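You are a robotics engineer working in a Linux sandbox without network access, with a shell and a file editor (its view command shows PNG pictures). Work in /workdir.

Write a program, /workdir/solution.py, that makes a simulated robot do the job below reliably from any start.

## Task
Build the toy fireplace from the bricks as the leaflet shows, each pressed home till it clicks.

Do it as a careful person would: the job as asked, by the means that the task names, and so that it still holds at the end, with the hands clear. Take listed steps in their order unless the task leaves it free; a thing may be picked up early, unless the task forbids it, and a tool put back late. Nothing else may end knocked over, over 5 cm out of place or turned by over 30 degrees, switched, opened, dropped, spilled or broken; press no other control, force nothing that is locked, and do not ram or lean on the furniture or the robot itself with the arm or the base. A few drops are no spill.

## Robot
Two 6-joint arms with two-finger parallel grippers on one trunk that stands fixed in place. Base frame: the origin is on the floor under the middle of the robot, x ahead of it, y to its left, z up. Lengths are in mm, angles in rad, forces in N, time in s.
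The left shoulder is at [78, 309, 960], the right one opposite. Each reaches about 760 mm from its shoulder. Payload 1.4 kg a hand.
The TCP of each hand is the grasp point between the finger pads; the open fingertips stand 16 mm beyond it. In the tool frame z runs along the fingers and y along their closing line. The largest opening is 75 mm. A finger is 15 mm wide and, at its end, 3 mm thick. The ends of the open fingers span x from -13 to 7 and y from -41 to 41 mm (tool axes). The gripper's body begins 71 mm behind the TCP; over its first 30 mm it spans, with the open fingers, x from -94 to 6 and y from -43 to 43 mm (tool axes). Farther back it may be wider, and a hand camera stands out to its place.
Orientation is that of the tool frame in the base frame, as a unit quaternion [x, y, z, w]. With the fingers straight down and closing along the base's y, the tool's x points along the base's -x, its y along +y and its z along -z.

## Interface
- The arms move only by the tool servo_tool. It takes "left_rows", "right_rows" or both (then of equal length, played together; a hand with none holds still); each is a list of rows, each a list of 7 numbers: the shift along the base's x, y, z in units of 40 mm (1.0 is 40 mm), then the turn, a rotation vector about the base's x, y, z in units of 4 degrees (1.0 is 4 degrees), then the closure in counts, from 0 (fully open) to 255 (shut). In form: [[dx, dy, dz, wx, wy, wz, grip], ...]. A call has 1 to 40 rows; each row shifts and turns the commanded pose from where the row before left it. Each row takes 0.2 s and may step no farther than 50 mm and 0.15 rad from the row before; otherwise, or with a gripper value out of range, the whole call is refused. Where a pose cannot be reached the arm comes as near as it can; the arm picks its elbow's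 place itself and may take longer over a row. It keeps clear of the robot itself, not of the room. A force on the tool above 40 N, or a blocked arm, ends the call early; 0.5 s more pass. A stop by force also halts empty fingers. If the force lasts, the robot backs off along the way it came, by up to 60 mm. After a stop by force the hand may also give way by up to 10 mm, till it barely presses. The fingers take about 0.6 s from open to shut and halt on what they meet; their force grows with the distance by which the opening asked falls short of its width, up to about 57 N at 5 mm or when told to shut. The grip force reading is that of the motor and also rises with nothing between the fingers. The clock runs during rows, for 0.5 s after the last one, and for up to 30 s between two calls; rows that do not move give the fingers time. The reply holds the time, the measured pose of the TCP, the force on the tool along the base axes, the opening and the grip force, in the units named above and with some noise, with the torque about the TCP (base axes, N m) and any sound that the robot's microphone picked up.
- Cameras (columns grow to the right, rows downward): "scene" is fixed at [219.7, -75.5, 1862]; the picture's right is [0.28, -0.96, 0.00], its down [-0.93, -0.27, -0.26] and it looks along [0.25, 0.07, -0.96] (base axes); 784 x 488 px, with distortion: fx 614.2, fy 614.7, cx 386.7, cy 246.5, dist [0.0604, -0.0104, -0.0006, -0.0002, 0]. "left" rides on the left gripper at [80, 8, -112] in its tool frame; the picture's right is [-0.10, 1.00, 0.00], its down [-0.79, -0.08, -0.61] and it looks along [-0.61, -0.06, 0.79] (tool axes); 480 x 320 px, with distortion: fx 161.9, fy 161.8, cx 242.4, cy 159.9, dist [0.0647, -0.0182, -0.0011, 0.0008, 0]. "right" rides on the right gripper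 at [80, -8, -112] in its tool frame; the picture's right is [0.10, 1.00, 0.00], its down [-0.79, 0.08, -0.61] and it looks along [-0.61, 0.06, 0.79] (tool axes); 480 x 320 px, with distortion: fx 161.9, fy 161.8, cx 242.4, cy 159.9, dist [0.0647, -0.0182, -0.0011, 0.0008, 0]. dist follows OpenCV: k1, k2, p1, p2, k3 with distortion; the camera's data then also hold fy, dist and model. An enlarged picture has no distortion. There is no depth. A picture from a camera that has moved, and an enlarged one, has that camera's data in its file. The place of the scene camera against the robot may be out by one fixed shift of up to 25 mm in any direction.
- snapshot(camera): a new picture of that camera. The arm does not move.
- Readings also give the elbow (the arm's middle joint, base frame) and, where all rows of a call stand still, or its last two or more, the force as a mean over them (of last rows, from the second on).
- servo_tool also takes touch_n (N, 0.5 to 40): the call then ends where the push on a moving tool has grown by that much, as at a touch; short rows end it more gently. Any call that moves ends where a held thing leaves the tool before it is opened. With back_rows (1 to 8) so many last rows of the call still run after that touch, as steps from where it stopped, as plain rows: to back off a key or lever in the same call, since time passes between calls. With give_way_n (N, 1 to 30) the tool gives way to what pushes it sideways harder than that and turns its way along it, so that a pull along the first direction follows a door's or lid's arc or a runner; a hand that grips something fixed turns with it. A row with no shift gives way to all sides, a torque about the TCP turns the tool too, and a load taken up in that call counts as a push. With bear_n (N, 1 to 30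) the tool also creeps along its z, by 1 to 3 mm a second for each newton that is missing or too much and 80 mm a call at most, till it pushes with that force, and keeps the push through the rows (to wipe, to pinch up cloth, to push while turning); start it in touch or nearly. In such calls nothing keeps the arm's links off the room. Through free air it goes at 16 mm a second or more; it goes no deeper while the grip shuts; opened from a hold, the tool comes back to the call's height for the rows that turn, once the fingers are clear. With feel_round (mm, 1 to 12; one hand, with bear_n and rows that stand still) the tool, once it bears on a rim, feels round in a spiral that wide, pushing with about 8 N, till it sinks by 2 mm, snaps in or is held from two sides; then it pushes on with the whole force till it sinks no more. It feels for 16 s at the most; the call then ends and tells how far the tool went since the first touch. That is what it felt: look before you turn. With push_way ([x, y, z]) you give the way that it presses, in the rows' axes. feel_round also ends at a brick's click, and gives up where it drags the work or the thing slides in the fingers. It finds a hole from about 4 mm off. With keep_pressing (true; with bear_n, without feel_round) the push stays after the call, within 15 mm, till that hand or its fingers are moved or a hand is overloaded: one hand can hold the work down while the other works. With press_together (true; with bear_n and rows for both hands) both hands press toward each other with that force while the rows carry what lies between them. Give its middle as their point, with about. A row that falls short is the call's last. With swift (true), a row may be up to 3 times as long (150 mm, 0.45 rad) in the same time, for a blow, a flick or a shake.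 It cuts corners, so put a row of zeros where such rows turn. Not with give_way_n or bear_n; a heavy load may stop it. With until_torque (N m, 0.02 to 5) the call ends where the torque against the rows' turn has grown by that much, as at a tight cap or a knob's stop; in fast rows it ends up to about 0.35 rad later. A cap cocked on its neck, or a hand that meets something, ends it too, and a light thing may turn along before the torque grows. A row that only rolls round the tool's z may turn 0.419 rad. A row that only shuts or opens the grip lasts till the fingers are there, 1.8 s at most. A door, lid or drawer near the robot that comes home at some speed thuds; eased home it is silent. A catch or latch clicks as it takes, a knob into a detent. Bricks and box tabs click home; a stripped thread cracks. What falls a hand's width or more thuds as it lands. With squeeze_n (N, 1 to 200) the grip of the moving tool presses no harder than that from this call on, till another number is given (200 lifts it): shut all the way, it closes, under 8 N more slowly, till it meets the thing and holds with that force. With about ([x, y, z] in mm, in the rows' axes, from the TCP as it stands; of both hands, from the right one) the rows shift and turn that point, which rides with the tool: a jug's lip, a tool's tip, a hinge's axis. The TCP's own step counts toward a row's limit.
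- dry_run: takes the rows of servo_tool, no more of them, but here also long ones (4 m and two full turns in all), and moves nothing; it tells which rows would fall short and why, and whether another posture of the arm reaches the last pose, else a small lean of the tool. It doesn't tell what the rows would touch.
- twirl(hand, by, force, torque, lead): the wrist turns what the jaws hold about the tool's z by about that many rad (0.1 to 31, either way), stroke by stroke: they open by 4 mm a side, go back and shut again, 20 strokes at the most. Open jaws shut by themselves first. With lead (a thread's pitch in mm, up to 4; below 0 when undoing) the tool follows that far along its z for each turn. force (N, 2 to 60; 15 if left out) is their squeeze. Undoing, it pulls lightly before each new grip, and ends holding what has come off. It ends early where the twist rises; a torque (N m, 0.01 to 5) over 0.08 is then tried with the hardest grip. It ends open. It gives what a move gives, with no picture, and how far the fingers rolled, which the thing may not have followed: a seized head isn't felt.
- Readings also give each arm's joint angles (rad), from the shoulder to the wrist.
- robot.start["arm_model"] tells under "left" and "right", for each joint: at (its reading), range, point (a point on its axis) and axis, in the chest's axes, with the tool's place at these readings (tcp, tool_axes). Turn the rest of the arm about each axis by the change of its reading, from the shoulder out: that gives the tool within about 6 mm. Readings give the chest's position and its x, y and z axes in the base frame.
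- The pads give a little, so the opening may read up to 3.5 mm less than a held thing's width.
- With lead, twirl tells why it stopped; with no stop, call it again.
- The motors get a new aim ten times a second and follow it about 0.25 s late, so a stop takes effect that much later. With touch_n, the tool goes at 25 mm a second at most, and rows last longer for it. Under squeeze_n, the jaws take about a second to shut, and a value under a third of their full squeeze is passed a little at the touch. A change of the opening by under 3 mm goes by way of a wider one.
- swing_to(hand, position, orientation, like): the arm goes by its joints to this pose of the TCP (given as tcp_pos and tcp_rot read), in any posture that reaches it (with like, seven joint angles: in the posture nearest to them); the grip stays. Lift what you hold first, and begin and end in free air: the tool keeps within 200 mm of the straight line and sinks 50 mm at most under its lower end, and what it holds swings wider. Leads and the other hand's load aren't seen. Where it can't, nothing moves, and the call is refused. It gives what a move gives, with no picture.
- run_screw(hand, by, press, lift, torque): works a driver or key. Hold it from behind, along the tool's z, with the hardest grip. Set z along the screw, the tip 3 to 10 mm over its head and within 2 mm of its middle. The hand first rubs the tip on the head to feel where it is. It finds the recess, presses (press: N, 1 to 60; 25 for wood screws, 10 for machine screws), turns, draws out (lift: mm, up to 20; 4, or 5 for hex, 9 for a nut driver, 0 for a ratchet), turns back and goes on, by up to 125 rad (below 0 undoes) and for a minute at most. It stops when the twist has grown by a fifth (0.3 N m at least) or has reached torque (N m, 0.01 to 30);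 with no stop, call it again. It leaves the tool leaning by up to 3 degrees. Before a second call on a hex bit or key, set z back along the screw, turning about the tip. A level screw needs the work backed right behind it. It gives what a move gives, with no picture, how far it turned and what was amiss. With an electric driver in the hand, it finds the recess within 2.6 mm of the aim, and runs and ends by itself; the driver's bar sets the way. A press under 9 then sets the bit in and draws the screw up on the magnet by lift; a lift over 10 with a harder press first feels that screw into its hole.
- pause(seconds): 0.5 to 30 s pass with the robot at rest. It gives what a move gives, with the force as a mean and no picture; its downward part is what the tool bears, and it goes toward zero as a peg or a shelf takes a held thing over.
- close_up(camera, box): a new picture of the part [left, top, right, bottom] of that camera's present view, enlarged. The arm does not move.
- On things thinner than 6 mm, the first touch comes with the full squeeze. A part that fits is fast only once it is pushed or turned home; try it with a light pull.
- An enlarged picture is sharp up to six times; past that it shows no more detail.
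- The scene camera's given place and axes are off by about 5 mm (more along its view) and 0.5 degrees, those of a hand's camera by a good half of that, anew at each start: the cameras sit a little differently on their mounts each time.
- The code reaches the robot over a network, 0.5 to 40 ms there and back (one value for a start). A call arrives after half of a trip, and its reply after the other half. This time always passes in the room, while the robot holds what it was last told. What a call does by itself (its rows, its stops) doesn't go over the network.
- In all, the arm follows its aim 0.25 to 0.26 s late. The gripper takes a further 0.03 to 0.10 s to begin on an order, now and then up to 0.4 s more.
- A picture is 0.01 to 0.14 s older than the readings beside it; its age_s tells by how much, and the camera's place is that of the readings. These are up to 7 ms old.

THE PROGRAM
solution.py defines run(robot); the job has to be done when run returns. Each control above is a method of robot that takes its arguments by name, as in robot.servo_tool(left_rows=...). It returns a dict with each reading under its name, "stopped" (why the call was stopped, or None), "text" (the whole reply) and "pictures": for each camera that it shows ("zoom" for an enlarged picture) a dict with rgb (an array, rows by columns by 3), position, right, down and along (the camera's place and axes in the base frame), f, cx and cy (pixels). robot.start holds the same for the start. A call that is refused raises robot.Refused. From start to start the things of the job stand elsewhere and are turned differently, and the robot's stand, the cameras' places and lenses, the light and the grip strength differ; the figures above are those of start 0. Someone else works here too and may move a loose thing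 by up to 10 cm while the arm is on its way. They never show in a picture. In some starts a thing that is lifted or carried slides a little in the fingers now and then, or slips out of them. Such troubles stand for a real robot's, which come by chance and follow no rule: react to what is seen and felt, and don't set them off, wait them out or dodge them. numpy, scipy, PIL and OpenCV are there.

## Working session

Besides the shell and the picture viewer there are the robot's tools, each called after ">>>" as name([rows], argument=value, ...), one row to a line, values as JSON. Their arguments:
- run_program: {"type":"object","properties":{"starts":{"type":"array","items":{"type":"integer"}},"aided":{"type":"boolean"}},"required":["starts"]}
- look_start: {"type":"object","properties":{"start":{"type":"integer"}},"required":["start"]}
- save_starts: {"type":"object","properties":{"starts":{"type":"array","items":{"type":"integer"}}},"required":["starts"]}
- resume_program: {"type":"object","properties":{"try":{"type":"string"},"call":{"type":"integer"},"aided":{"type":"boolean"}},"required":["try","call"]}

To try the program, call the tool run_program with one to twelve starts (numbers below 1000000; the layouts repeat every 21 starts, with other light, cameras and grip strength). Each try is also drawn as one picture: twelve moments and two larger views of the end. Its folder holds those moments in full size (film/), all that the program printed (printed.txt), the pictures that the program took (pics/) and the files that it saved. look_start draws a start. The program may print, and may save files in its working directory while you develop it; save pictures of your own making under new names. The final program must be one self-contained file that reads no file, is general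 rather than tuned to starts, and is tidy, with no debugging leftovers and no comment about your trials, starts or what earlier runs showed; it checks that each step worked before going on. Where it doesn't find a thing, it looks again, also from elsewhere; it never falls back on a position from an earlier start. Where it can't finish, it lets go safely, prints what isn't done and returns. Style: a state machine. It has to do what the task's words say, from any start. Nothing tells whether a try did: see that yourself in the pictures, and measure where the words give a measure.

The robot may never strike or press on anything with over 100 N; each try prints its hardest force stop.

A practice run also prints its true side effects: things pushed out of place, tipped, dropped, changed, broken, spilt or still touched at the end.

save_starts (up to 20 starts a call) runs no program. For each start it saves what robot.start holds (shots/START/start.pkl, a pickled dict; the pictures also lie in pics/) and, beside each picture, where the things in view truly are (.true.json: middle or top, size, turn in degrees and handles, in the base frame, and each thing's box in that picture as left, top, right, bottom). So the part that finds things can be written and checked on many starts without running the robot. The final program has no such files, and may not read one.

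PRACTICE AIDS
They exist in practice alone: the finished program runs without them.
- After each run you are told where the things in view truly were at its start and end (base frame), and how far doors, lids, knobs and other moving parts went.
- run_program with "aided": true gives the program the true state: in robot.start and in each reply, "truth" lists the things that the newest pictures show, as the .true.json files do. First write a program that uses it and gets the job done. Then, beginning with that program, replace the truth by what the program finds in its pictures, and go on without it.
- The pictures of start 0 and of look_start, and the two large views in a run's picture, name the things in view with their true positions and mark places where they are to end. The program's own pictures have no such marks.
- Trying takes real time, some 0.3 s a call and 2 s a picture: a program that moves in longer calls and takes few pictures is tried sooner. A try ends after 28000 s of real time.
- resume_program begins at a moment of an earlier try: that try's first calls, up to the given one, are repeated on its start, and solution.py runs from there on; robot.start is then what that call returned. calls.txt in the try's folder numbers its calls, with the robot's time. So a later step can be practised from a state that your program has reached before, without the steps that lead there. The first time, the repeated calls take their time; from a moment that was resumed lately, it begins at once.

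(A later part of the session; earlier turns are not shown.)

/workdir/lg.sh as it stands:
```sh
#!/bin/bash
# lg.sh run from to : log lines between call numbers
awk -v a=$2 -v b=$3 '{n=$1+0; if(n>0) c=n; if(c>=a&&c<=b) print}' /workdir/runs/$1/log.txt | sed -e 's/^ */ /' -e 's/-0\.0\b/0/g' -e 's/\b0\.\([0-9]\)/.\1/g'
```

>>> run_program(starts=[1,4,5,10,11,14,17,18,12], aided=true)

```text
start 1: the program ran to its end; ended at 1044 s after 711 calls; force stops 0; side effects: none; picture: runs/019_start1/film.png
truly, at the start (base frame, mm): green base plate middle [524.0, -258.0, 745.0], turned -167.0 degrees; black one-by-four brick middle [374.0, 268.0, 752.0], turned 6.0 degrees; black one-by-four brick middle [410.0, -378.0, 752.0], turned -111.0 degrees; orange two-by-two sloped brick middle [472.0, -659.0, 752.0], turned 0.0 degrees; beige two-by-three building plate middle [566.0, 19.0, 745.0], turned -16.0 degrees; beige two-by-three building plate middle [580.0, -463.0, 745.0], turned 5.0 degrees; red two-by-two brick middle [469.0, 183.0, 752.0], turned -135.0 degrees; red two-by-two brick middle [412.0, -21.0, 752.0], turned 85.0 degrees; red two-by-two brick middle [408.0, 52.0, 752.0], turned 20.0 degrees; red two-by-two brick middle [587.0, -378.0, 752.0], turned -105.0 degrees; white two-by-six arch brick middle [347.0, -509.0, 752.0], turned 83.0 degrees; white one-by-two brick middle [376.0, -304.0, 752.0], turned -18.0 degrees; white one-by-two brick middle [559.0, -65.0, 752.0], turned 48.0 degrees; brown two-by-four building plate middle [375.0, -237.0, 745.0], turned -152.0 degrees; brown two-by-four building plate middle [503.0, -131.0, 745.0], turned 84.0 degrees; grey two-by-two sloped brick middle [494.0, -501.0, 752.0],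 turned -179.0 degrees
truly, at the end (base frame, mm): green base plate middle [542.0, -257.0, 745.0], turned -167.0 degrees; black one-by-four brick middle [533.0, -218.0, 777.0], turned -167.0 degrees; black one-by-four brick middle [533.0, -218.0, 758.0], turned 13.0 degrees; orange two-by-two sloped brick middle [538.0, -241.0, 758.0], turned -77.0 degrees; beige two-by-three building plate middle [522.0, -278.0, 752.0], turned 13.0 degrees; beige two-by-three building plate middle [569.0, -267.0, 752.0], turned -167.0 degrees; red two-by-two brick middle [585.0, -230.0, 777.0], turned 13.0 degrees; red two-by-two brick middle [491.0, -252.0, 758.0], turned 13.0 degrees; red two-by-two brick middle [585.0, -230.0, 758.0], turned 13.0 degrees; red two-by-two brick middle [491.0, -252.0, 777.0], turned -77.0 degrees; white two-by-six arch brick middle [538.0, -241.0, 797.0], turned -167.0 degrees; white one-by-two brick middle [484.0, -254.0, 797.0], turned 103.0 degrees; white one-by-two brick middle [593.0, -229.0, 797.0], turned -77.0 degrees; brown two-by-four building plate middle [569.0, -234.0, 809.0], turned -167.0 degrees; brown two-by-four building plate middle [507.0, -248.0, 809.0], turned 13.0 degrees; grey two-by-two sloped brick middle [523.0, -245.0, 822.0], turned -167.0 degrees
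built 19 latched 19 finished True calls 711 real 1365

start 4: the program ran to its end; ended at 1026 s after 700 calls; force stops 0; side effects: none; picture: runs/019_start4/film.png
truly, at the start (base frame, mm): green base plate middle [402.0, 6.0, 745.0], turned 176.0 degrees; black one-by-four brick middle [260.0, 360.0, 752.0], turned 132.0 degrees; black one-by-four brick middle [287.0, -416.0, 752.0], turned 55.0 degrees; orange two-by-two sloped brick middle [262.0, -335.0, 752.0], turned -6.0 degrees; beige two-by-three building plate middle [476.0, 154.0, 745.0], turned 92.0 degrees; beige two-by-three building plate middle [438.0, -117.0, 745.0], turned -73.0 degrees; red two-by-two brick middle [262.0, 171.0, 752.0], turned -134.0 degrees; red two-by-two brick middle [578.0, 263.0, 752.0], turned 104.0 degrees; red two-by-two brick middle [400.0, -246.0, 752.0], turned -154.0 degrees; white two-by-six arch brick middle [511.0, -244.0, 752.0], turned -171.0 degrees; white one-by-two brick middle [558.0, -74.0, 752.0], turned 167.0 degrees; white one-by-two brick middle [523.0, 220.0, 752.0], turned 51.0 degrees; brown two-by-four building plate middle [275.0, 432.0, 745.0], turned -11.0 degrees; brown two-by-four building plate middle [357.0, 225.0, 745.0], turned -61.0 degrees; grey two-by-two sloped brick middle [278.0, -68.0, 752.0], turned -97.0 degrees; grey two-by-two sloped brick middle [400.0, -357.0, 752.0], turned 125.0 degrees
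truly, at the end (base frame, mm): green base plate middle [404.0, 23.0, 745.0], turned 172.0 degrees; black one-by-four brick middle [410.0, 62.0, 758.0], turned 172.0 degrees; black one-by-four brick middle [410.0, 62.0, 777.0], turned -8.0 degrees; orange two-by-two sloped brick middle [406.0, 39.0, 758.0], turned -98.0 degrees; beige two-by-three building plate middle [425.0, 4.0, 752.0], turned 172.0 degrees; beige two-by-three building plate middle [378.0, 11.0, 752.0], turned -8.0 degrees; red two-by-two brick middle [454.0, 32.0, 758.0], turned 172.0 degrees; red two-by-two brick middle [359.0, 46.0, 777.0], turned -98.0 degrees; red two-by-two brick middle [359.0, 46.0, 758.0], turned -98.0 degrees; red two-by-two brick middle [454.0, 32.0, 777.0], turned -98.0 degrees; white two-by-six arch brick middle [406.0, 39.0, 796.0], turned 172.0 degrees; white one-by-two brick middle [462.0, 31.0, 797.0], turned -98.0 degrees; white one-by-two brick middle [351.0, 47.0, 797.0], turned -98.0 degrees; brown two-by-four building plate middle [375.0, 43.0, 809.0], turned -8.0 degrees; brown two-by-four building plate middle [438.0, 34.0, 809.0], turned -8.0 degrees; grey two-by-two sloped brick middle [390.0, 41.0, 822.0], turned 172.0 degrees
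built 19 latched 19 finished True calls 700 real 1333

start 5: the program ran to its end; ended at 1416 s after 950 calls; force stops 0; side effects: toy fireplace is still touched; picture: runs/019_start5/film.png
truly, at the start (base frame, mm): green base plate middle [546.0, -180.0, 745.0], turned 179.0 degrees; black one-by-four brick middle [512.0, -26.0, 752.0], turned -137.0 degrees; black one-by-four brick middle [655.0, -325.0, 752.0], turned -157.0 degrees; orange two-by-two sloped brick middle [368.0, -305.0, 752.0], turned -64.0 degrees; beige two-by-three building plate middle [577.0, 155.0, 745.0], turned 118.0 degrees; beige two-by-three building plate middle [428.0, -44.0, 745.0], turned -31.0 degrees; red two-by-two brick middle [594.0, -85.0, 752.0], turned 62.0 degrees; red two-by-two brick middle [632.0, 59.0, 752.0], turned -13.0 degrees; red two-by-two brick middle [440.0, 269.0, 752.0], turned 121.0 degrees; red two-by-two brick middle [507.0, -277.0, 752.0], turned 15.0 degrees; white two-by-six arch brick middle [575.0, -443.0, 752.0], turned 61.0 degrees; white one-by-two brick middle [659.0, -271.0, 752.0], turned -131.0 degrees; white one-by-two brick middle [474.0, 67.0, 752.0], turned -30.0 degrees; brown two-by-four building plate middle [455.0, 143.0, 745.0], turned -151.0 degrees; brown two-by-four building plate middle [631.0, 255.0, 745.0], turned 122.0 degrees; grey two-by-two sloped brick middle [421.0, -588.0, 752.0], turned -14.0 degrees
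truly, at the end (base frame, mm): green base plate middle [474.0, -132.0, 745.0], turned -171.0 degrees; black one-by-four brick middle [480.0, -172.0, 758.0], turned -171.0 degrees; black one-by-four brick middle [480.0, -172.0, 777.0], turned -171.0 degrees; orange two-by-two sloped brick middle [476.0, -148.0, 758.0], turned 99.0 degrees; beige two-by-three building plate middle [448.0, -120.0, 752.0], turned 9.0 degrees; beige two-by-three building plate middle [495.0, -113.0, 752.0], turned 9.0 degrees; red two-by-two brick middle [524.0, -142.0, 778.0], turned 9.0 degrees; red two-by-two brick middle [429.0, -156.0, 778.0], turned -81.0 degrees; red two-by-two brick middle [429.0, -155.0, 759.0], turned -81.0 degrees; red two-by-two brick middle [524.0, -141.0, 759.0], turned 99.0 degrees; white two-by-six arch brick middle [477.0, -149.0, 798.0], turned -171.0 degrees; white one-by-two brick middle [532.0, -141.0, 797.0], turned -81.0 degrees; white one-by-two brick middle [422.0, -158.0, 798.0], turned -81.0 degrees; brown two-by-four building plate middle [509.0, -145.0, 810.0], turned -171.0 degrees; brown two-by-four building plate middle [445.0, -155.0, 810.0], turned -171.0 degrees; grey two-by-two sloped brick middle [493.0, -148.0, 823.0], turned 9.0 degrees
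built 17 latched 15 finished False calls 950 real 1889

start 10: the program ran to its end; ended at 1190 s after 791 calls; force stops 0; side effects: none; picture: runs/019_start10/film.png
truly, at the start (base frame, mm): green base plate middle [552.0, -141.0, 745.0], turned 98.0 degrees; black one-by-four brick middle [622.0, 60.0, 752.0], turned 134.0 degrees; black one-by-four brick middle [412.0, -514.0, 752.0], turned -135.0 degrees; orange two-by-two sloped brick middle [447.0, -263.0, 752.0], turned -129.0 degrees; beige two-by-three building plate middle [459.0, 279.0, 745.0], turned 39.0 degrees; beige two-by-three building plate middle [673.0, -99.0, 745.0], turned 113.0 degrees; red two-by-two brick middle [478.0, 44.0, 752.0], turned -175.0 degrees; red two-by-two brick middle [377.0, 43.0, 752.0], turned 29.0 degrees; red two-by-two brick middle [460.0, 109.0, 752.0], turned 131.0 degrees; red two-by-two brick middle [627.0, -307.0, 752.0], turned 78.0 degrees; white two-by-six arch brick middle [521.0, -421.0, 752.0], turned 87.0 degrees; white one-by-two brick middle [478.0, -316.0, 752.0], turned 173.0 degrees; white one-by-two brick middle [393.0, 374.0, 752.0], turned -178.0 degrees; brown two-by-four building plate middle [574.0, 177.0, 745.0], turned 95.0 degrees; brown two-by-four building plate middle [551.0, 32.0, 745.0], turned 96.0 degrees; grey two-by-two sloped brick middle [487.0, -512.0, 752.0], turned -132.0 degrees
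truly, at the end (base frame, mm): green base plate middle [518.0, -209.0, 745.0], turned 100.0 degrees; black one-by-four brick middle [558.0, -202.0, 777.0], turned 100.0 degrees; black one-by-four brick middle [558.0, -202.0, 758.0], turned -80.0 degrees; orange two-by-two sloped brick middle [534.0, -206.0, 758.0], turned -170.0 degrees; beige two-by-three building plate middle [507.0, -236.0, 752.0], turned -80.0 degrees; beige two-by-three building plate middle [499.0, -188.0, 752.0], turned -80.0 degrees; red two-by-two brick middle [542.0, -254.0, 758.0], turned -170.0 degrees; red two-by-two brick middle [526.0, -159.0, 758.0], turned 10.0 degrees; red two-by-two brick middle [526.0, -159.0, 777.0], turned 10.0 degrees; red two-by-two brick middle [542.0, -254.0, 777.0], turned 100.0 degrees; white two-by-six arch brick middle [534.0, -206.0, 796.0], turned -80.0 degrees; white one-by-two brick middle [524.0, -151.0, 796.0], turned 10.0 degrees; white one-by-two brick middle [544.0, -262.0, 796.0], turned 10.0 degrees; brown two-by-four building plate middle [539.0, -238.0, 809.0], turned 100.0 degrees; brown two-by-four building plate middle [529.0, -175.0, 809.0], turned 100.0 degrees; grey two-by-two sloped brick middle [537.0, -222.0, 822.0], turned -80.0 degrees
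built 19 latched 19 finished True calls 791 real 1506

start 11: the program ran to its end; ended at 1062 s after 723 calls; force stops 0; side effects: none; picture: runs/019_start11/film.png
truly, at the start (base frame, mm): green base plate middle [473.0, -53.0, 745.0], turned 159.0 degrees; black one-by-four brick middle [425.0, -177.0, 752.0], turned 178.0 degrees; black one-by-four brick middle [333.0, -158.0, 752.0], turned 120.0 degrees; orange two-by-two sloped brick middle [558.0, -277.0, 752.0], turned 3.0 degrees; beige two-by-three building plate middle [521.0, -177.0, 745.0], turned -17.0 degrees; beige two-by-three building plate middle [352.0, -534.0, 745.0], turned 130.0 degrees; red two-by-two brick middle [336.0, -47.0, 752.0], turned 38.0 degrees; red two-by-two brick middle [415.0, 143.0, 752.0], turned -49.0 degrees; red two-by-two brick middle [512.0, 114.0, 752.0], turned -138.0 degrees; red two-by-two brick middle [457.0, -333.0, 752.0], turned -156.0 degrees; white two-by-six arch brick middle [481.0, -458.0, 752.0], turned -132.0 degrees; white one-by-two brick middle [549.0, -337.0, 752.0], turned 23.0 degrees; white one-by-two brick middle [521.0, 187.0, 752.0], turned -1.0 degrees; brown two-by-four building plate middle [548.0, 298.0, 745.0], turned 121.0 degrees; brown two-by-four building plate middle [379.0, -296.0, 745.0], turned 176.0 degrees; grey two-by-two sloped brick middle [618.0, -344.0, 752.0], turned 23.0 degrees
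truly, at the end (base frame, mm): green base plate middle [456.0, -83.0, 745.0], turned 158.0 degrees; black one-by-four brick middle [441.0, -120.0, 758.0], turned 158.0 degrees; black one-by-four brick middle [441.0, -120.0, 777.0], turned 158.0 degrees; orange two-by-two sloped brick middle [450.0, -98.0, 758.0], turned 68.0 degrees; beige two-by-three building plate middle [484.0, -78.0, 752.0], turned -22.0 degrees; beige two-by-three building plate middle [440.0, -59.0, 752.0], turned -22.0 degrees; red two-by-two brick middle [494.0, -116.0, 758.0], turned 68.0 degrees; red two-by-two brick middle [494.0, -116.0, 777.0], turned -112.0 degrees; red two-by-two brick middle [405.0, -80.0, 777.0], turned 68.0 degrees; red two-by-two brick middle [405.0, -80.0, 758.0], turned -22.0 degrees; white two-by-six arch brick middle [450.0, -98.0, 796.0], turned 158.0 degrees; white one-by-two brick middle [398.0, -77.0, 797.0], turned 68.0 degrees; white one-by-two brick middle [502.0, -119.0, 796.0], turned -112.0 degrees; brown two-by-four building plate middle [420.0, -86.0, 809.0], turned 158.0 degrees; brown two-by-four building plate middle [479.0, -110.0, 809.0], turned 158.0 degrees; grey two-by-two sloped brick middle [465.0, -104.0, 822.0], turned -22.0 degrees
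built 19 latched 19 finished True calls 723 real 1358

start 14: the program ran to its end; ended at 446 s after 333 calls; force stops 0; side effects: toy fireplace is still touched; picture: runs/019_start14/film.png
truly, at the start (base frame, mm): green base plate middle [489.0, -51.0, 745.0], turned -96.0 degrees; black one-by-four brick middle [601.0, 87.0, 752.0], turned -166.0 degrees; black one-by-four brick middle [603.0, -194.0, 752.0], turned -23.0 degrees; orange two-by-two sloped brick middle [444.0, -195.0, 752.0], turned 41.0 degrees; beige two-by-three building plate middle [366.0, -247.0, 745.0], turned 143.0 degrees; beige two-by-three building plate middle [346.0, -509.0, 745.0], turned 18.0 degrees; red two-by-two brick middle [410.0, 150.0, 752.0], turned -68.0 degrees; red two-by-two brick middle [378.0, 32.0, 752.0], turned 118.0 degrees; red two-by-two brick middle [486.0, 98.0, 752.0], turned 170.0 degrees; red two-by-two brick middle [554.0, -566.0, 752.0], turned -105.0 degrees; white two-by-six arch brick middle [465.0, -429.0, 752.0], turned -115.0 degrees; white one-by-two brick middle [589.0, -499.0, 752.0], turned 97.0 degrees; white one-by-two brick middle [340.0, 224.0, 752.0], turned -170.0 degrees; brown two-by-four building plate middle [363.0, -129.0, 745.0], turned -39.0 degrees; brown two-by-four building plate middle [466.0, 183.0, 745.0], turned -85.0 degrees; grey two-by-two sloped brick middle [434.0, -286.0, 752.0], turned 145.0 degrees
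truly, at the end (base frame, mm): green base plate middle [470.0, -73.0, 745.0], turned -75.0 degrees; black one-by-four brick middle [601.0, 87.0, 752.0], turned -166.0 degrees; black one-by-four brick middle [576.0, -199.0, 841.0], turned -23.0 degrees; orange two-by-two sloped brick middle [444.0, -195.0, 752.0], turned 41.0 degrees; beige two-by-three building plate middle [366.0, -247.0, 745.0], turned 143.0 degrees; beige two-by-three building plate middle [346.0, -509.0, 745.0], turned 18.0 degrees; red two-by-two brick middle [410.0, 150.0, 752.0], turned -68.0 degrees; red two-by-two brick middle [378.0, 32.0, 752.0], turned 118.0 degrees; red two-by-two brick middle [486.0, 98.0, 752.0], turned 170.0 degrees; red two-by-two brick middle [554.0, -566.0, 752.0], turned -105.0 degrees; white two-by-six arch brick middle [465.0, -429.0, 752.0], turned -115.0 degrees; white one-by-two brick middle [589.0, -499.0, 752.0], turned 97.0 degrees; white one-by-two brick middle [340.0, 224.0, 752.0], turned -170.0 degrees; brown two-by-four building plate middle [363.0, -129.0, 745.0], turned -39.0 degrees; brown two-by-four building plate middle [466.0, 183.0, 745.0], turned -85.0 degrees; grey two-by-two sloped brick middle [434.0, -286.0, 752.0], turned 145.0 degrees
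built 0 latched 0 finished False calls 333 real 548

start 17: the program ran to its end; ended at 1246 s after 843 calls; force stops 0; side effects: none; picture: runs/019_start17/film.png
truly, at the start (base frame, mm): green base plate middle [531.0, -120.0, 745.0], turned -89.0 degrees; black one-by-four brick middle [607.0, 83.0, 752.0], turned 88.0 degrees; black one-by-four brick middle [411.0, -502.0, 752.0], turned -81.0 degrees; orange two-by-two sloped brick middle [461.0, -319.0, 752.0], turned 139.0 degrees; beige two-by-three building plate middle [392.0, 70.0, 745.0], turned -95.0 degrees; beige two-by-three building plate middle [371.0, -419.0, 745.0], turned 155.0 degrees; red two-by-two brick middle [452.0, 227.0, 752.0], turned 135.0 degrees; red two-by-two brick middle [603.0, -3.0, 752.0], turned 28.0 degrees; red two-by-two brick middle [421.0, -89.0, 752.0], turned -10.0 degrees; red two-by-two brick middle [639.0, -181.0, 752.0], turned -70.0 degrees; white two-by-six arch brick middle [637.0, -295.0, 752.0], turned 161.0 degrees; white one-by-two brick middle [615.0, -453.0, 752.0], turned 167.0 degrees; white one-by-two brick middle [448.0, -35.0, 752.0], turned -162.0 degrees; brown two-by-four building plate middle [609.0, 315.0, 745.0], turned -96.0 degrees; brown two-by-four building plate middle [510.0, 100.0, 745.0], turned -146.0 degrees; grey two-by-two sloped brick middle [459.0, -545.0, 752.0], turned -178.0 degrees
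truly, at the end (base frame, mm): green base plate middle [519.0, -183.0, 745.0], turned -101.0 degrees; black one-by-four brick middle [559.0, -191.0, 777.0], turned 79.0 degrees; black one-by-four brick middle [559.0, -191.0, 758.0], turned -101.0 degrees; orange two-by-two sloped brick middle [535.0, -186.0, 758.0], turned 169.0 degrees; beige two-by-three building plate middle [508.0, -157.0, 752.0], turned 79.0 degrees; beige two-by-three building plate middle [499.0, -204.0, 752.0], turned -101.0 degrees; red two-by-two brick middle [526.0, -233.0, 758.0], turned 79.0 degrees; red two-by-two brick middle [526.0, -233.0, 777.0], turned -101.0 degrees; red two-by-two brick middle [544.0, -139.0, 758.0], turned -11.0 degrees; red two-by-two brick middle [544.0, -139.0, 777.0], turned -101.0 degrees; white two-by-six arch brick middle [535.0, -186.0, 796.0], turned 79.0 degrees; white one-by-two brick middle [525.0, -241.0, 797.0], turned -11.0 degrees; white one-by-two brick middle [546.0, -131.0, 797.0], turned -11.0 degrees; brown two-by-four building plate middle [529.0, -218.0, 809.0], turned -101.0 degrees; brown two-by-four building plate middle [541.0, -155.0, 809.0], turned -101.0 degrees; grey two-by-two sloped brick middle [532.0, -202.0, 822.0], turned -101.0 degrees
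built 19 latched 19 finished True calls 843 real 1585

start 18: the program ran to its end; ended at 1033 s after 700 calls; force stops 0; side effects: none; picture: runs/019_start18/film.png
truly, at the start (base frame, mm): green base plate middle [396.0, 24.0, 745.0], turned 168.0 degrees; black one-by-four brick middle [555.0, 98.0, 752.0], turned -146.0 degrees; black one-by-four brick middle [660.0, -296.0, 752.0], turned -53.0 degrees; orange two-by-two sloped brick middle [434.0, -222.0, 752.0], turned -8.0 degrees; beige two-by-three building plate middle [562.0, 297.0, 745.0], turned -149.0 degrees; beige two-by-three building plate middle [376.0, -232.0, 745.0], turned 86.0 degrees; red two-by-two brick middle [510.0, 193.0, 752.0], turned -166.0 degrees; red two-by-two brick middle [585.0, 161.0, 752.0], turned 96.0 degrees; red two-by-two brick middle [343.0, 250.0, 752.0], turned -125.0 degrees; red two-by-two brick middle [477.0, -125.0, 752.0], turned -40.0 degrees; white two-by-six arch brick middle [367.0, -394.0, 752.0], turned 155.0 degrees; white one-by-two brick middle [540.0, -104.0, 752.0], turned -27.0 degrees; white one-by-two brick middle [414.0, 343.0, 752.0], turned -47.0 degrees; brown two-by-four building plate middle [594.0, 381.0, 745.0], turned -107.0 degrees; brown two-by-four building plate middle [356.0, 160.0, 745.0], turned -55.0 degrees; grey two-by-two sloped brick middle [398.0, -95.0, 752.0], turned 133.0 degrees
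truly, at the end (base frame, mm): green base plate middle [393.0, 21.0, 745.0], turned 166.0 degrees; black one-by-four brick middle [403.0, 60.0, 758.0], turned 166.0 degrees; black one-by-four brick middle [403.0, 60.0, 777.0], turned 166.0 degrees; orange two-by-two sloped brick middle [397.0, 37.0, 758.0], turned -104.0 degrees; beige two-by-three building plate middle [413.0, 0.0, 752.0], turned 166.0 degrees; beige two-by-three building plate middle [366.0, 12.0, 752.0], turned 166.0 degrees; red two-by-two brick middle [351.0, 49.0, 758.0], turned 166.0 degrees; red two-by-two brick middle [444.0, 25.0, 777.0], turned -104.0 degrees; red two-by-two brick middle [444.0, 25.0, 758.0], turned 76.0 degrees; red two-by-two brick middle [351.0, 49.0, 777.0], turned 166.0 degrees; white two-by-six arch brick middle [397.0, 37.0, 796.0], turned 166.0 degrees; white one-by-two brick middle [343.0, 51.0, 796.0], turned -104.0 degrees; white one-by-two brick middle [452.0, 24.0, 796.0], turned -104.0 degrees; brown two-by-four building plate middle [366.0, 45.0, 809.0], turned -14.0 degrees; brown two-by-four building plate middle [428.0, 29.0, 809.0], turned -14.0 degrees; grey two-by-two sloped brick middle [382.0, 41.0, 822.0], turned 166.0 degrees
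built 19 latched 19 finished True calls 700 real 1343

start 12: the program ran to its end; ended at 1172 s after 797 calls; force stops 0; side effects: none; picture: runs/019_start12/film.png
truly, at the start (base frame, mm): green base plate middle [547.0, -202.0, 745.0], turned -91.0 degrees; black one-by-four brick middle [532.0, 239.0, 752.0], turned 14.0 degrees; black one-by-four brick middle [395.0, -424.0, 752.0], turned -28.0 degrees; orange two-by-two sloped brick middle [483.0, -591.0, 752.0], turned 168.0 degrees; beige two-by-three building plate middle [704.0, 220.0, 745.0], turned -5.0 degrees; beige two-by-three building plate middle [449.0, -256.0, 745.0], turned 174.0 degrees; red two-by-two brick middle [381.0, 33.0, 752.0], turned 59.0 degrees; red two-by-two brick middle [535.0, -23.0, 752.0], turned -31.0 degrees; red two-by-two brick middle [527.0, -87.0, 752.0], turned -2.0 degrees; red two-by-two brick middle [567.0, -342.0, 752.0], turned 125.0 degrees; white two-by-six arch brick middle [678.0, -237.0, 752.0], turned -146.0 degrees; white one-by-two brick middle [368.0, -542.0, 752.0], turned -79.0 degrees; white one-by-two brick middle [731.0, 43.0, 752.0], turned 163.0 degrees; brown two-by-four building plate middle [494.0, 51.0, 745.0], turned 118.0 degrees; brown two-by-four building plate middle [386.0, -184.0, 745.0], turned -107.0 degrees; grey two-by-two sloped brick middle [641.0, -363.0, 752.0], turned -155.0 degrees
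truly, at the end (base frame, mm): green base plate middle [511.0, -212.0, 745.0], turned -90.0 degrees; black one-by-four brick middle [551.0, -213.0, 777.0], turned -90.0 degrees; black one-by-four brick middle [551.0, -213.0, 758.0], turned -90.0 degrees; orange two-by-two sloped brick middle [527.0, -213.0, 758.0], turned 180.0 degrees; beige two-by-three building plate middle [495.0, -236.0, 752.0], turned -90.0 degrees; beige two-by-three building plate middle [496.0, -188.0, 752.0], turned -90.0 degrees; red two-by-two brick middle [528.0, -165.0, 758.0], turned 180.0 degrees; red two-by-two brick middle [527.0, -261.0, 777.0], turned 180.0 degrees; red two-by-two brick middle [527.0, -261.0, 758.0], turned 0.0 degrees; red two-by-two brick middle [528.0, -165.0, 777.0], turned -90.0 degrees; white two-by-six arch brick middle [527.0, -213.0, 796.0], turned 90.0 degrees; white one-by-two brick middle [528.0, -157.0, 797.0], turned 180.0 degrees; white one-by-two brick middle [527.0, -269.0, 796.0], turned -1.0 degrees; brown two-by-four building plate middle [527.0, -245.0, 809.0], turned 90.0 degrees; brown two-by-four building plate middle [528.0, -181.0, 809.0], turned 90.0 degrees; grey two-by-two sloped brick middle [527.0, -229.0, 822.0], turned -90.0 degrees
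built 19 latched 19 finished True calls 797 real 1491
```

```bash
cd /workdir && ./st.py 019 | sed -e 's/ [a-z]*~: / /g' -e 's/ [a-z]*~: / /g' | grep -v "is built" | cut -c1-260
```

```text
019_start1 bla:P bla:P ora:nnnnOpR bei:n|P bei:n|P red:nP red:nP red:nP red:nP whi:nnP whi:nP whi:P bro:nP bro:P gre:nPO gre:nnpr|P yel:P yel:nnP gre:nnP
019_start10 gre~:D bla:nnnnP bla:nnP ora:nnP bei:|P bei:|nP red:nnOpOR red:P red:nP red:nP whi:P whi:nnP whi:nP bro~:! bro:P bro:P gre:pR gre:OpOr|P gre:nnP yel:nP yel:nP
      537 !! PICK: the brown 2x4 plate is not where it was
019_start11 gre~:D! gre~:D bla:P bla:nP ora:nnnnP bei:n|P bei:|P red:P red:nP red:nP red:nP whi:P whi:nP whi:nP bro:nP bro:nP gre:nnP gre:npR gre:nP yel:nP yel:nP
      89 !! DRAG: the base plate is not where it was
019_start12 gre~:D whi~:K bla:nnnnP bla:nP ora:nnP bei:n|P bei:n|P red:P red:nP red:! red:nnP red:nnP whi:nP whi:nP whi:P bro:nP bro:nnnP gre:P gre:nnnP gre:nP yel:P yel:P
      369 !! PICK: the red 2x2 brick is not where it was
019_start14 gre~:D bla:npnpnnnnnnnnnnnnn!nnnnpnpnpnpnpnpnnnnnpn!npnpnpnpnpnpnpnpnnnnn!!!!!!!
      165 !! SEAT: the black 1x4 brick does not go onto its studs
      243 !! SEAT: the black 1x4 brick does not go onto its studs
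      313 !! SEAT: the black 1x4 brick does not go onto its studs
      316 !! SET_DOWN: the right arm fell short
      319 !! SET_DOWN: the right arm fell short
      322 !! SET_DOWN: the right arm fell short
      325 !! SET_DOWN: the right arm fell short
      328 !! SET_DOWN: the right arm fell short
      331 !! SET_DOWN: the right arm fell short
019_start17 gre~:D bla:nP bla:nP ora:nnnP bei:nnn|P bei:n|P red:nP red:nnP red:nnP red:nP whi:nP whi:nnP whi:nnP bro:nP bro:nP gre:nP gre:nP yel:nnnnnnnnnnnnnn!nnnnn gre:nP yel:nP
      738 !! SEAT: the yellow round brick does not go onto its studs
019_start18 bla:nnnnnnnP bla:nP ora:nnOP bei:n|P bei:|P red:nnnnP red:P red:nP red:nP whi:nnP whi:nP whi:nnnnpnOpOr bro:P bro:nnP gre:P gre:nnpR gre:nP yel:nP yel:nP
019_start4 bla:nnnnP bla:npnP ora:nnpr|pR bei:nnnn|P bei:n|P red:nnP red:nnP red:nP red:nP whi:nnP whi:nnnP whi:P bro:P bro:P gre:nP gre:nnnOpR gre:OpR yel:P yel:nP
019_start5 gre~:D whi~:K bla:!nP bla:nP ora:nnnnP bei:nn|P bei:n|P red:nnnnP red:nP red:nnP red:nP whi:nnnP whi:P whi:P bro:P bro:nP gre:P gre:npR gre:nP yel:nnnnnn!OT!!!!!!!!
      115 !! CARRY: the base plate is not where it was
      748 !! SEAT: the base plate is not where it was
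      773 !! FIND_PLATE: the base plate is nowhere to be seen
      798 !! FIND_PLATE: the base plate is nowhere to be seen
      823 !! FIND_PLATE: the base plate is nowhere to be seen
      848 !! FIND_PLATE: the base plate is nowhere to be seen
      873 !! FIND_PLATE: the base plate is nowhere to be seen
      898 !! FIND_PLATE: the base plate is nowhere to be seen
      923 !! FIND_PLATE: the base plate is nowhere to be seen
      948 !! FIND_PLATE: the base plate is nowhere to be seen
```

```bash
cd /workdir && ./lg.sh 019_start14 66 166 | grep -v " id " | sed 's/ H .*//' | cut -c1-130; ./lg.sh 019_start14 312 320 | cut -c1-260
```

```text
 80 SURVEY -> CHOOSE
 loose 19 missing [] doubts ['[845 63]', '[515 -249]']
 80 CHOOSE -> DRAG
 ===== 0 green base plate right spin 270 tilt 10 [0 3.5 8.2] [494 -60 83] [454 -60 113]
 82 model [.92] [493.4 -62.4 739.9] 82.9
 82 sight  [2.7 -.1 33.1 .0 -.2 0] z -.2
 84 model [.92] [493.2 -61.9 740.2] 82.9
 84 sight  [-.5 -.5 8.0 0 .2 -.1] z .0
 86 model [.91] [492.8 -61.7 740.1] 83.0
 86 sight  [-1.0 .6 .3 .1 .3 -.1] z 0
 92 model [.92] [458.7 -60.4 740.7] 109.8
 92 DRAG -> CHOOSE
 92 CHOOSE -> PICK
 ===== 0 black 1x4 brick right spin 0 tilt 20 [-6.0 .0 9.9] [608 -203 -24] GOAL
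 94 sight [.90] [1.0 3.0 34.3 0 -.1 .4] z -1.2
 96 sight [.82] [-3.4 0 15.7 -.1 .1 .1] z -1.3
 98 sight [.85] [2.2 2.0 18.3 .1 -.3 .0] z -1.1
 100 sight [.86] [1.1 -1.2 .4 0 0 .0] z -.8
 102 PICK -> CARRY
 104 hand [.78] [-1.2 .3 -.2 .3 -.3 0] w 14.6
 105 model [.87] [457.4 -58.9 740.4] -70.3
 108 gauge [.85 .80] [.94 1.52 10.86] [-.1 0 -.1] F -0 [457.5 -59.1 741.1] -70.3
 108 CARRY -> SEAT
 110 gauge [.85 .80] [.91 .49 6.81] [.0 0 0] F 1 [457.1 -58.2 740.9] -70.1
 112 gauge [.84 .79] [1.29 -.95 3.26] [0 -.1 .1] F 5 [457.6 -59.2 740.6] -70.3
 113 nudge [-.26 .19 .00] .3
 114 gauge [.84 .80] [.48 .67 3.00] [.5 .5 .4] F 4 [457.4 -58.6 740.6] -70.2
 115 push 0 []
 116 gauge [.84 .79] [.58 .43 3.03] [.2 .5 -.2] F 6 [457.3 -58.3 739.7] -70.2
 117 nudge [-.37 -.07 .00] .4
 118 gauge [.84 .80] [.11 -.06 3.06] [.2 .3 .3] F 5 [457.5 -57.9 740.3] -70.1
 119 push 0 []
 120 gauge [.84 .80] [.24 -.07 2.93] [.1 .6 .1] F 6 [457.0 -57.4 739.9] -70.1
 121 nudge [-.50 .04 .00] .5
 122 gauge [.84 .79] [-1.20 -2.00 3.45] [-.3 .2 .3] F 4 [457.2 -55.8 740.1] -70.1
 123 nudge [-.11 .29 .00] .3
 124 gauge [.84 .80] [-1.93 -.61 1.97] [.3 .1 .4] F 2 [459.0 -55.7 740.5] -70.4
 125 nudge [.13 .20 .00] .2
 126 gauge [.84 .79] [-2.08 -.59 1.81] [.6 -.6 .4] F 3 [460.5 -56.8 740.5] -70.5
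 127 nudge [.22 .29 .00] .4
 128 gauge [.84 .81] [-2.17 -.57 1.70] [.6 -.6 .4] F 1 [463.7 -59.5 740.8] -70.5
 131 gauge [.85 .80] [-2.06 -.56 2.11] [-1.7 -.6 .4] F -1 [464.7 -61.9 742.9] -70.6
 133 gauge [.86 .79] [-2.12 -.55 2.14] [-2.5 -.3 .3] F -1 [464.7 -64.2 744.7] -71.0
 135 gauge [.86 .77] [-2.10 -.57 2.18] [-2.6 .1 .3] F -2 [465.9 -66.7 747.0] -71.3
 138 model [.79] [463.2 -69.1 741.7] -71.8
 139 gauge [.86 .79] [-2.24 -1.09 9.47] [6.0 .1 .4] F -1 [462.8 -68.9 741.1] -71.8
 139 gauge  [-2.24 -1.09 9.47] [6.0 .1 .4] F -1 [462.8 -68.9 741.1] -71.8
 140 nudge [.30 .10 .00] .3
 141 gauge [.84 .80] [1.44 -.43 3.42] [.1 -.6 0] F 2 [462.0 -69.1 740.8] -71.8
 142 nudge [-.22 .18 .00] .3
 143 gauge [.85 .81] [-.62 -1.52 2.85] [-.2 .2 .3] F 1 [462.8 -70.0 741.0] -72.0
 144 nudge [.05 .48 .00] .5
 145 gauge [.83 .79] [2.22 -5.59 3.97] [0 -.6 1.0] F 1 [465.7 -67.5 740.5] -72.9
 148 gauge [.85 .81] [-.83 1.49 8.38] [.6 .2 .1] F -0 [466.2 -67.9 740.9] -72.9
 150 gauge [.85 .81] [-.72 .49 6.74] [.3 .2 .1] F 0 [466.5 -68.0 740.9] -72.9
 152 gauge [.83 .80] [.62 -1.08 3.21] [-.1 -.2 -.2] F 4 [466.4 -67.8 740.5] -72.9
 153 nudge [-.16 .28 .00] .3
 154 gauge [.84 .81] [.30 2.07 2.94] [.5 .2 -.1] F 2 [466.0 -67.8 740.5] -72.9
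 155 nudge [-.18 -.22 .00] .3
 156 gauge [.83 .81] [.42 -1.66 2.95] [-.2 .4 -.1] F 3 [465.7 -67.1 740.6] -72.7
 157 nudge [-.31 .29 .00] .4
 158 gauge [.84 .82] [-.51 -1.81 2.85] [-.2 .2 .3] F 2 [466.9 -67.2 740.7] -73.0
 159 nudge [-.25 .41 .00] .5
 160 gauge [.83 .82] [.91 -2.02 3.24] [.5 .1 .6] F 1 [468.8 -66.1 740.5] -73.6
 161 nudge [-.38 .47 .00] .6
 162 gauge [.84 .81] [1.51 -3.13 3.20] [-.2 .0 .1] F 1 [471.0 -64.9 740.4] -73.3
 163 nudge [-.48 .56 .00] .7
 164 gauge [.73 .81] [-1.01 -4.01 1.18] [-.7 -.4 .5] F 1 [474.5 -65.9 740.5] -73.8
 165 SEAT -> None
 !! SEAT: the black 1x4 brick does not go onto its studs
 312 gauge [.88 .78] [-3.63 -1.95 11.22] [6.1 -.5 .6] F -2 [472.2 -80.4 740.8] -75.6 H [1.7 .5 .1 .7 -8.1 .1]
 312 gauge  [-3.63 -1.95 11.22] [6.1 -.5 .6] F -2 [472.2 -80.4 740.8] -75.6 H [1.7 .5 .1 .7 -8.1 .1]
 313 SEAT -> None
 !! SEAT: the black 1x4 brick does not go onto its studs
 315 RECOVER -> SET_DOWN
 play 316 right ["right hand out of reach, approached as far as the arm can: row 18 (row 18: the arm can't take that pose from this posture; short by 14.0 mm and .105 rad)"]
 316 SET_DOWN -> None
 !! SET_DOWN: the right arm fell short
 318 RECOVER -> SET_DOWN
 play 319 right ["right hand out of reach, approached as far as the arm can: row 3 (row 3: the arm can't take that pose from this posture; short by 18.0 mm and .035 rad)"]
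 319 SET_DOWN -> None
 !! SET_DOWN: the right arm fell short
```

```bash
cd /workdir && ./lg.sh 019_start5 712 775 | cut -c1-170;  ./lg.sh 019_start5 96 130 | cut -c1-170
```

```text
 712 sight [.76] [-1.0 2.1 14.1 0 .1 .0] z 1.0
 714 sight [.79] [2.0 -.1 17.2 0 -.3 -.1] z 1.1
 716 sight [.76] [-1.7 -.5 .5 -.1 0 -.1] z .9
 718 PICK -> CARRY
 720 hand [.74] [1.7 .4 -.5 .6 .6 .1] w 14.5
 721 model [.84] [498.2 -151.1 742.9] 174.2
 724 gauge [.83 .81] [.29 .87 12.34] [0 0 0] F 1 [498.2 -150.8 742.7] 174.1 H [1.6 .4 -.5 .5 .7 .1]
 724 CARRY -> SEAT
 726 gauge [.83 .79] [.45 .90 7.89] [0 -.1 0] F 1 [498.0 -150.2 742.3] 174.2 H [1.6 .4 -.5 .6 .8 .1]
 728 gauge [.82 .75 .74] [2.37 2.08 2.61] [.2 -.6 0] F 5 [497.3 -149.6 742.0] 174.2 H [1.6 .4 -.5 .6 .8 .1]
 729 nudge [-.27 -.17 .00] .3
 730 gauge [.83 1.00] [-2.05 .22 1.08] [.3 .2 0] F 4 [496.7 -148.8 742.5] 174.5 H [1.6 .4 -.5 .6 .8 .1]
 731 nudge [.23 -.12 .00] .3
 732 gauge [.82 .73 .76] [-4.05 .55 -2.47] [.4 -1.7 1.9] F 2 [488.0 -148.4 742.6] 173.3 H [3.8 .5 -2.0 .4 .8 .1]
 733 nudge [.32 -.17 .00] .4
 734 gauge [.83 .75 .74] [-4.03 .54 -2.44] [.7 -1.9 2.5] F -1 [476.3 -146.2 742.9] 171.4 H [3.8 .5 -2.0 .4 .8 .1]
 735 nudge [.41 -.26 .00] .5
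 736 gauge [.82 .76] [-4.04 .55 -2.43] [.4 -2.0 2.0] F -2 [464.4 -144.2 743.2] 170.1 H [3.8 .6 -2.0 .4 .9 .1]
 737 nudge [.50 -.35 .00] .6
 738 gauge [.82 .75 .75] [-4.02 .65 -2.05] [.3 -2.3 .3] F -1 [452.9 -143.1 743.8] 170.4 H [3.8 .5 -2.0 .4 .9 .1]
 739 nudge [.59 -.45 .00] .7
 740 gauge [.71 .71 .71] [-3.94 .67 -1.47] [.5 -1.9 -.4] F -1 [441.5 -142.5 743.7] 171.4 H [3.7 .5 -1.9 .5 .8 .1]
 744 model [.74] [439.7 -141.7 747.9] 171.2
 745 gauge [.83 1.00] [-3.88 .59 -1.43] [.3 -2.5 .5] F -3 [440.0 -141.7 747.3] 171.2 H [3.7 .5 -1.9 .5 .8 .1]
 745 gauge  [-3.88 .59 -1.43] [.3 -2.5 .5] F -3 [440.0 -141.7 747.3] 171.2 H [3.7 .5 -1.9 .5 .8 .1]
 748 model [.61] [440.0 -141.7 747.3] 171.2
 748 gauge  False [-.1 -.5 -.1] F -3 [440.0 -141.7 747.3] 171.2 H [3.7 .5 -1.9 .5 .8 .1]
 748 SEAT -> None
 !! SEAT: the base plate is not where it was
 750 RECOVER -> FIND_PLATE
 play 751 right ['heard: pop, pop, thud, thud']
 773 FIND_PLATE -> None
 !! FIND_PLATE: the base plate is nowhere to be seen
 775 RECOVER -> FIND_PLATE
 97 model [.89] [478.3 -210.5 742.3] -3.6
 97 DRAG -> CHOOSE
 97 CHOOSE -> RAKE
 ===== 0 white arch right spin 0 tilt 0 [-.9 3.9 23.4] [573 -459 -120] [526 -444 -120]
 99 sight [.90] [.7 -.5 20.8 -.1 .2 -.1] z .2
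 101 sight [.89] [.8 -.4 6.6 -.1 .1 -.1] z .1
 104 sight [.89] [2.1 -4.5 29.3 -.1 -.4 -1.0] z 1.0
 104 RAKE -> CHOOSE
 104 CHOOSE -> PICK
 ===== 0 black 1x4 brick right spin 0 tilt 20 [.0 .0 9.9] [522 -38 42] GOAL
 106 sight [.90] [-1.9 -2.9 34.3 -.1 .2 -.1] z -.8
 108 sight [.92] [-.8 -.5 18.2 -.1 .2 -.1] z -.6
 110 sight [.88] [-.2 .1 -.2 .0 -.2 .0] z -.4
 112 PICK -> CARRY
 114 hand [.88] [.1 .3 1.5 .5 -.3 .1] w 14.7
 115 model [.44] [478.3 -210.5 742.1] 176.4
 115 CARRY -> None
 !! CARRY: the base plate is not where it was
 117 RECOVER -> FIND_PLATE
 126 FIND_PLATE -> CARRY
 128 hand [.85] [.5 .4 1.1 .5 -.2 .0] w 14.7
 129 model [.92] [488.7 -140.9 741.8] 176.5
```

```bash
cd /workdir && cat > tr.sh <<'EOF'
#!/bin/bash
# tr.sh run from to : compact insertion trace
./lg.sh $1 $2 $3 | grep '=====\|gauge\|nudge\|push\|rock\|play\|->\|!!' | sed -e 's/ H .*//' -e 's/gauge \[[^]]*\]//' -e 's/ \.00\] \.[0-9]$/]/' | awk '/nudge|push|rock/{$1="";printf "%s ",$0;next}{print}' | cut -c1-150
EOF
chmod +x tr.sh; ./tr.sh 019_start14 166 313
```

```text
 167 RECOVER -> CARRY
 172  [.43 .11 12.45] [.1 -.1 -.1] F 2 [474.4 -66.7 740.7] -73.8
 172 CARRY -> SEAT
 174  [1.10 -1.89 5.38] [-.4 -.2 -.1] F -1 [474.6 -66.6 741.0] -73.8
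 176  [.29 -.66 5.27] [-.1 .0 0] F -1 [475.1 -66.5 741.1] -73.9
 178  [1.84 -.37 3.06] [-.2 -.1 -.1] F 1 [474.5 -66.8 740.6] -73.8
 nudge [-.32 .06]  180  [2.16 -.83 -1.51] [-.3 -.3 .3] F -1 [472.6 -66.9 741.1] -74.2
 nudge [-.39 .18]  182  [1.58 -1.75 .53] [-.2 -.1 .1] F -0 [472.6 -67.5 740.7] -74.2
 nudge [-.39 .39]  186  [1.77 13.78 -.56] [-.2 -.1 .1] F 0 [457.6 -72.1 741.0] -74.3
 186 gauge  [1.77 13.78 -.56] [-.2 -.1 .1] F 0 [457.6 -72.1 741.0] -74.3
 191  [3.09 7.54 5.67] [.1 .3 .3] F -0 [449.9 -72.2 741.3] -74.4
 191 gauge  [3.09 7.54 5.67] [.1 .3 .3] F -0 [449.9 -72.2 741.3] -74.4
 193  [-1.42 .53 6.58] [.3 .1 .1] F -2 [450.8 -72.6 741.8] -74.5
 195  [-1.35 .25 6.73] [.3 .1 .1] F -0 [451.2 -74.3 741.4] -74.6
 197  [-.63 -.23 3.23] [-.2 -.2 -.1] F 2 [450.9 -74.5 740.5] -74.6
 nudge [.30 .11]  199  [-.79 -.15 3.07] [-.3 -.2 0] F 4 [451.0 -74.9 740.3] -74.6
 push 0 []  201  [-.65 -.20 2.79] [-.3 .7 -.2] F 7 [450.0 -73.8 739.9] -74.4
 nudge [.32 .26]  203  [-.31 .09 3.15] [.1 -.2 .3] F 4 [450.8 -74.2 740.6] -74.5
 push 0 []  205  [-.21 -.15 2.74] [-.1 .6 -.2] F 9 [450.2 -73.7 739.8] -74.4
 nudge [-.18 .18]  207  [-.04 -.01 3.06] [.3 .1 .1] F 3 [450.8 -74.2 740.6] -74.6
 push 0 []  209  [.03 -.08 2.79] [-.1 .6 -.1] F 7 [450.6 -73.3 739.7] -74.4
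 nudge [-.25 .12]  211  [-.40 -1.02 3.09] [.0 0 -.1] F 4 [450.8 -73.3 740.5] -74.4
 push 0 []  213  [-.28 -1.07 2.85] [-.2 .5 -.3] F 7 [450.8 -73.0 739.8] -74.4
 nudge [-.06 .42]  215  [-.47 .94 3.01] [1.1 .1 .5] F 5 [453.6 -71.1 740.3] -75.1
 push 0 []  217  [-.44 .68 2.81] [.2 .5 -.1] F 9 [454.0 -71.6 739.5] -75.2
 nudge [-.04 -.13]  219  [-.38 -.01 2.97] [-.1 .0 .1] F 4 [454.6 -71.9 740.5] -75.2
 push 0 []  221  [-.30 -.19 2.77] [-.2 .6 -.4] F 6 [453.9 -70.9 740.0] -75.1
 224  [-.56 -1.51 5.31] [-.4 .2 -.1] F -1 [454.3 -70.4 741.2] -75.1
 226  [.29 -.43 6.18] [.0 -.1 -.1] F -1 [454.3 -70.7 741.2] -75.2
 228  [1.09 -1.84 3.48] [.0 -.3 -.2] F 2 [454.4 -71.2 740.5] -75.2
 nudge [-.16 .28]  230  [-.27 1.46 3.02] [.6 0 .3] F 3 [455.0 -71.4 740.6] -75.3
 nudge [-.07 -.23]  232  [.83 -2.87 3.44] [-.5 -.3 .2] F 3 [455.3 -71.1 740.4] -75.3
 nudge [-.17 .31]  234  [-.75 1.78 2.86] [.8 .2 .5] F 2 [456.1 -71.3 740.9] -75.4
 nudge [-.10 -.22]  236  [1.87 -2.47 3.58] [-.5 -.5 .1] F 0 [455.9 -70.8 740.4] -75.4
 nudge [-.29 .26]  238  [.11 .47 2.85] [.2 .3 .3] F 2 [456.7 -69.9 740.4] -75.4
 push 0 []  240  [.14 .35 2.71] [.2 .5 .1] F 9 [456.0 -68.9 739.5] -75.2
 nudge [-.46 -.07]  242  [-2.85 .57 2.85] [.0 .3 .5] F 5 [456.8 -69.9 740.2] -75.4
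 243 SEAT -> None
 !! SEAT: the black 1x4 brick does not go onto its studs
 245 RECOVER -> CARRY
 250  [.33 .11 11.08] [.0 -.1 .1] F 1 [457.1 -69.6 740.4] -75.4
 250 CARRY -> SEAT
 252  [.31 -.16 6.28] [.4 0 .1] F 0 [457.2 -69.4 740.9] -75.4
 254  [1.25 -.49 3.22] [0 -.3 .1] F 4 [456.9 -69.7 740.1] -75.4
 nudge [-.30 .12]  256  [.75 -.01 2.94] [0 .4 0] F 3 [457.6 -69.0 740.4] -75.4
 push 0 []  258  [.85 -.05 2.73] [-.3 .6 -.1] F 8 [456.6 -67.8 739.7] -75.2
 nudge [-.41 .09]  260  [-.98 -.06 2.78] [.2 .6 .1] F 4 [457.4 -67.5 740.4] -75.2
 push 0 []  262  [-1.10 -.07 2.64] [.1 .7 .1] F 7 [457.0 -66.9 739.7] -75.1
 nudge [.14 .11]  264  [-.99 .28 2.97] [.3 0 .3] F 4 [457.5 -67.6 740.2] -75.2
 push 0 []  266  [-.80 .05 2.66] [-.1 .7 -.3] F 9 [457.0 -67.2 739.3] -75.1
 nudge [.21 -.02]  268  [-.22 .73 3.03] [-.1 -.1 .0] F 4 [457.1 -66.9 740.2] -75.2
 push 0 []  270  [-.10 .71 2.77] [.1 .4 0] F 7 [457.2 -67.0 739.9] -75.2
 nudge [-.18 -.21]  272  [-.01 -.75 2.96] [-.3 -.1 .1] F 4 [457.1 -66.7 740.3] -75.1
 push 0 []  274  [.17 -.75 2.75] [.1 .5 .0] F 8 [456.9 -66.7 739.7] -75.1
 nudge [-.32 .23]  276  [-.13 -.15 2.90] [.5 .5 -.2] F 4 [459.9 -64.7 740.1] -74.8
 push 0 []  278  [-.02 -.24 2.81] [.1 .6 -.3] F 8 [459.9 -64.8 739.5] -74.8
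 281  [.35 .56 6.21] [-.1 .1 -.3] F 0 [459.7 -63.8 740.7] -74.7
 283  [1.31 -1.58 2.99] [0 .0 .1] F 3 [460.0 -64.2 740.6] -74.8
 nudge [-.22 .23]  285  [.62 .08 2.92] [.9 .3 .4] F 4 [461.4 -62.3 740.5] -74.8
 push 0 []  287  [.67 .02 2.71] [.5 .5 .1] F 8 [461.1 -62.2 739.5] -74.8
 nudge [-.41 .07]  289  [.52 .13 2.78] [.5 .5 .2] F 3 [461.6 -60.8 740.3] -74.7
 push 0 []  291  [.57 .04 2.80] [.2 .4 .1] F 5 [461.1 -60.3 739.6] -74.6
 nudge [-.50 .06]  293  [-1.87 -.49 1.61] [.3 .8 .3] F 4 [462.4 -59.1 740.3] -74.6
 nudge [.04 .15]  295  [-1.89 -.49 1.41] [.6 .1 .4] F 2 [464.6 -60.4 740.6] -74.6
 nudge [.13 .23]  297  [-1.94 -.46 1.39] [1.1 -.5 .2] F 1 [468.4 -62.1 740.6] -74.6
 nudge [.22 .32]  299  [-2.06 -.47 1.25] [.7 -.5 .2] F -1 [472.3 -66.4 741.0] -74.3
 302  [-2.13 -.56 1.31] [-1.3 -.4 .2] F -2 [474.4 -69.2 742.4] -74.4
 304  [-2.16 -.60 1.51] [-3.1 -.3 .3] F -1 [474.7 -72.5 744.8] -74.6
 306  [-2.12 -.57 1.56] [-2.8 -.1 .2] F -2 [475.4 -74.1 747.2] -74.8
 308  [-2.32 -.40 1.62] [.6 .4 .2] F 0 [473.4 -74.7 745.9] -74.9
 nudge [.32 .05]  312  [-3.63 -1.95 11.22] [6.1 -.5 .6] F -2 [472.2 -80.4 740.8] -75.6
 312 gauge  [-3.63 -1.95 11.22] [6.1 -.5 .6] F -2 [472.2 -80.4 740.8] -75.6
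 313 SEAT -> None
 !! SEAT: the black 1x4 brick does not go onto its studs
```

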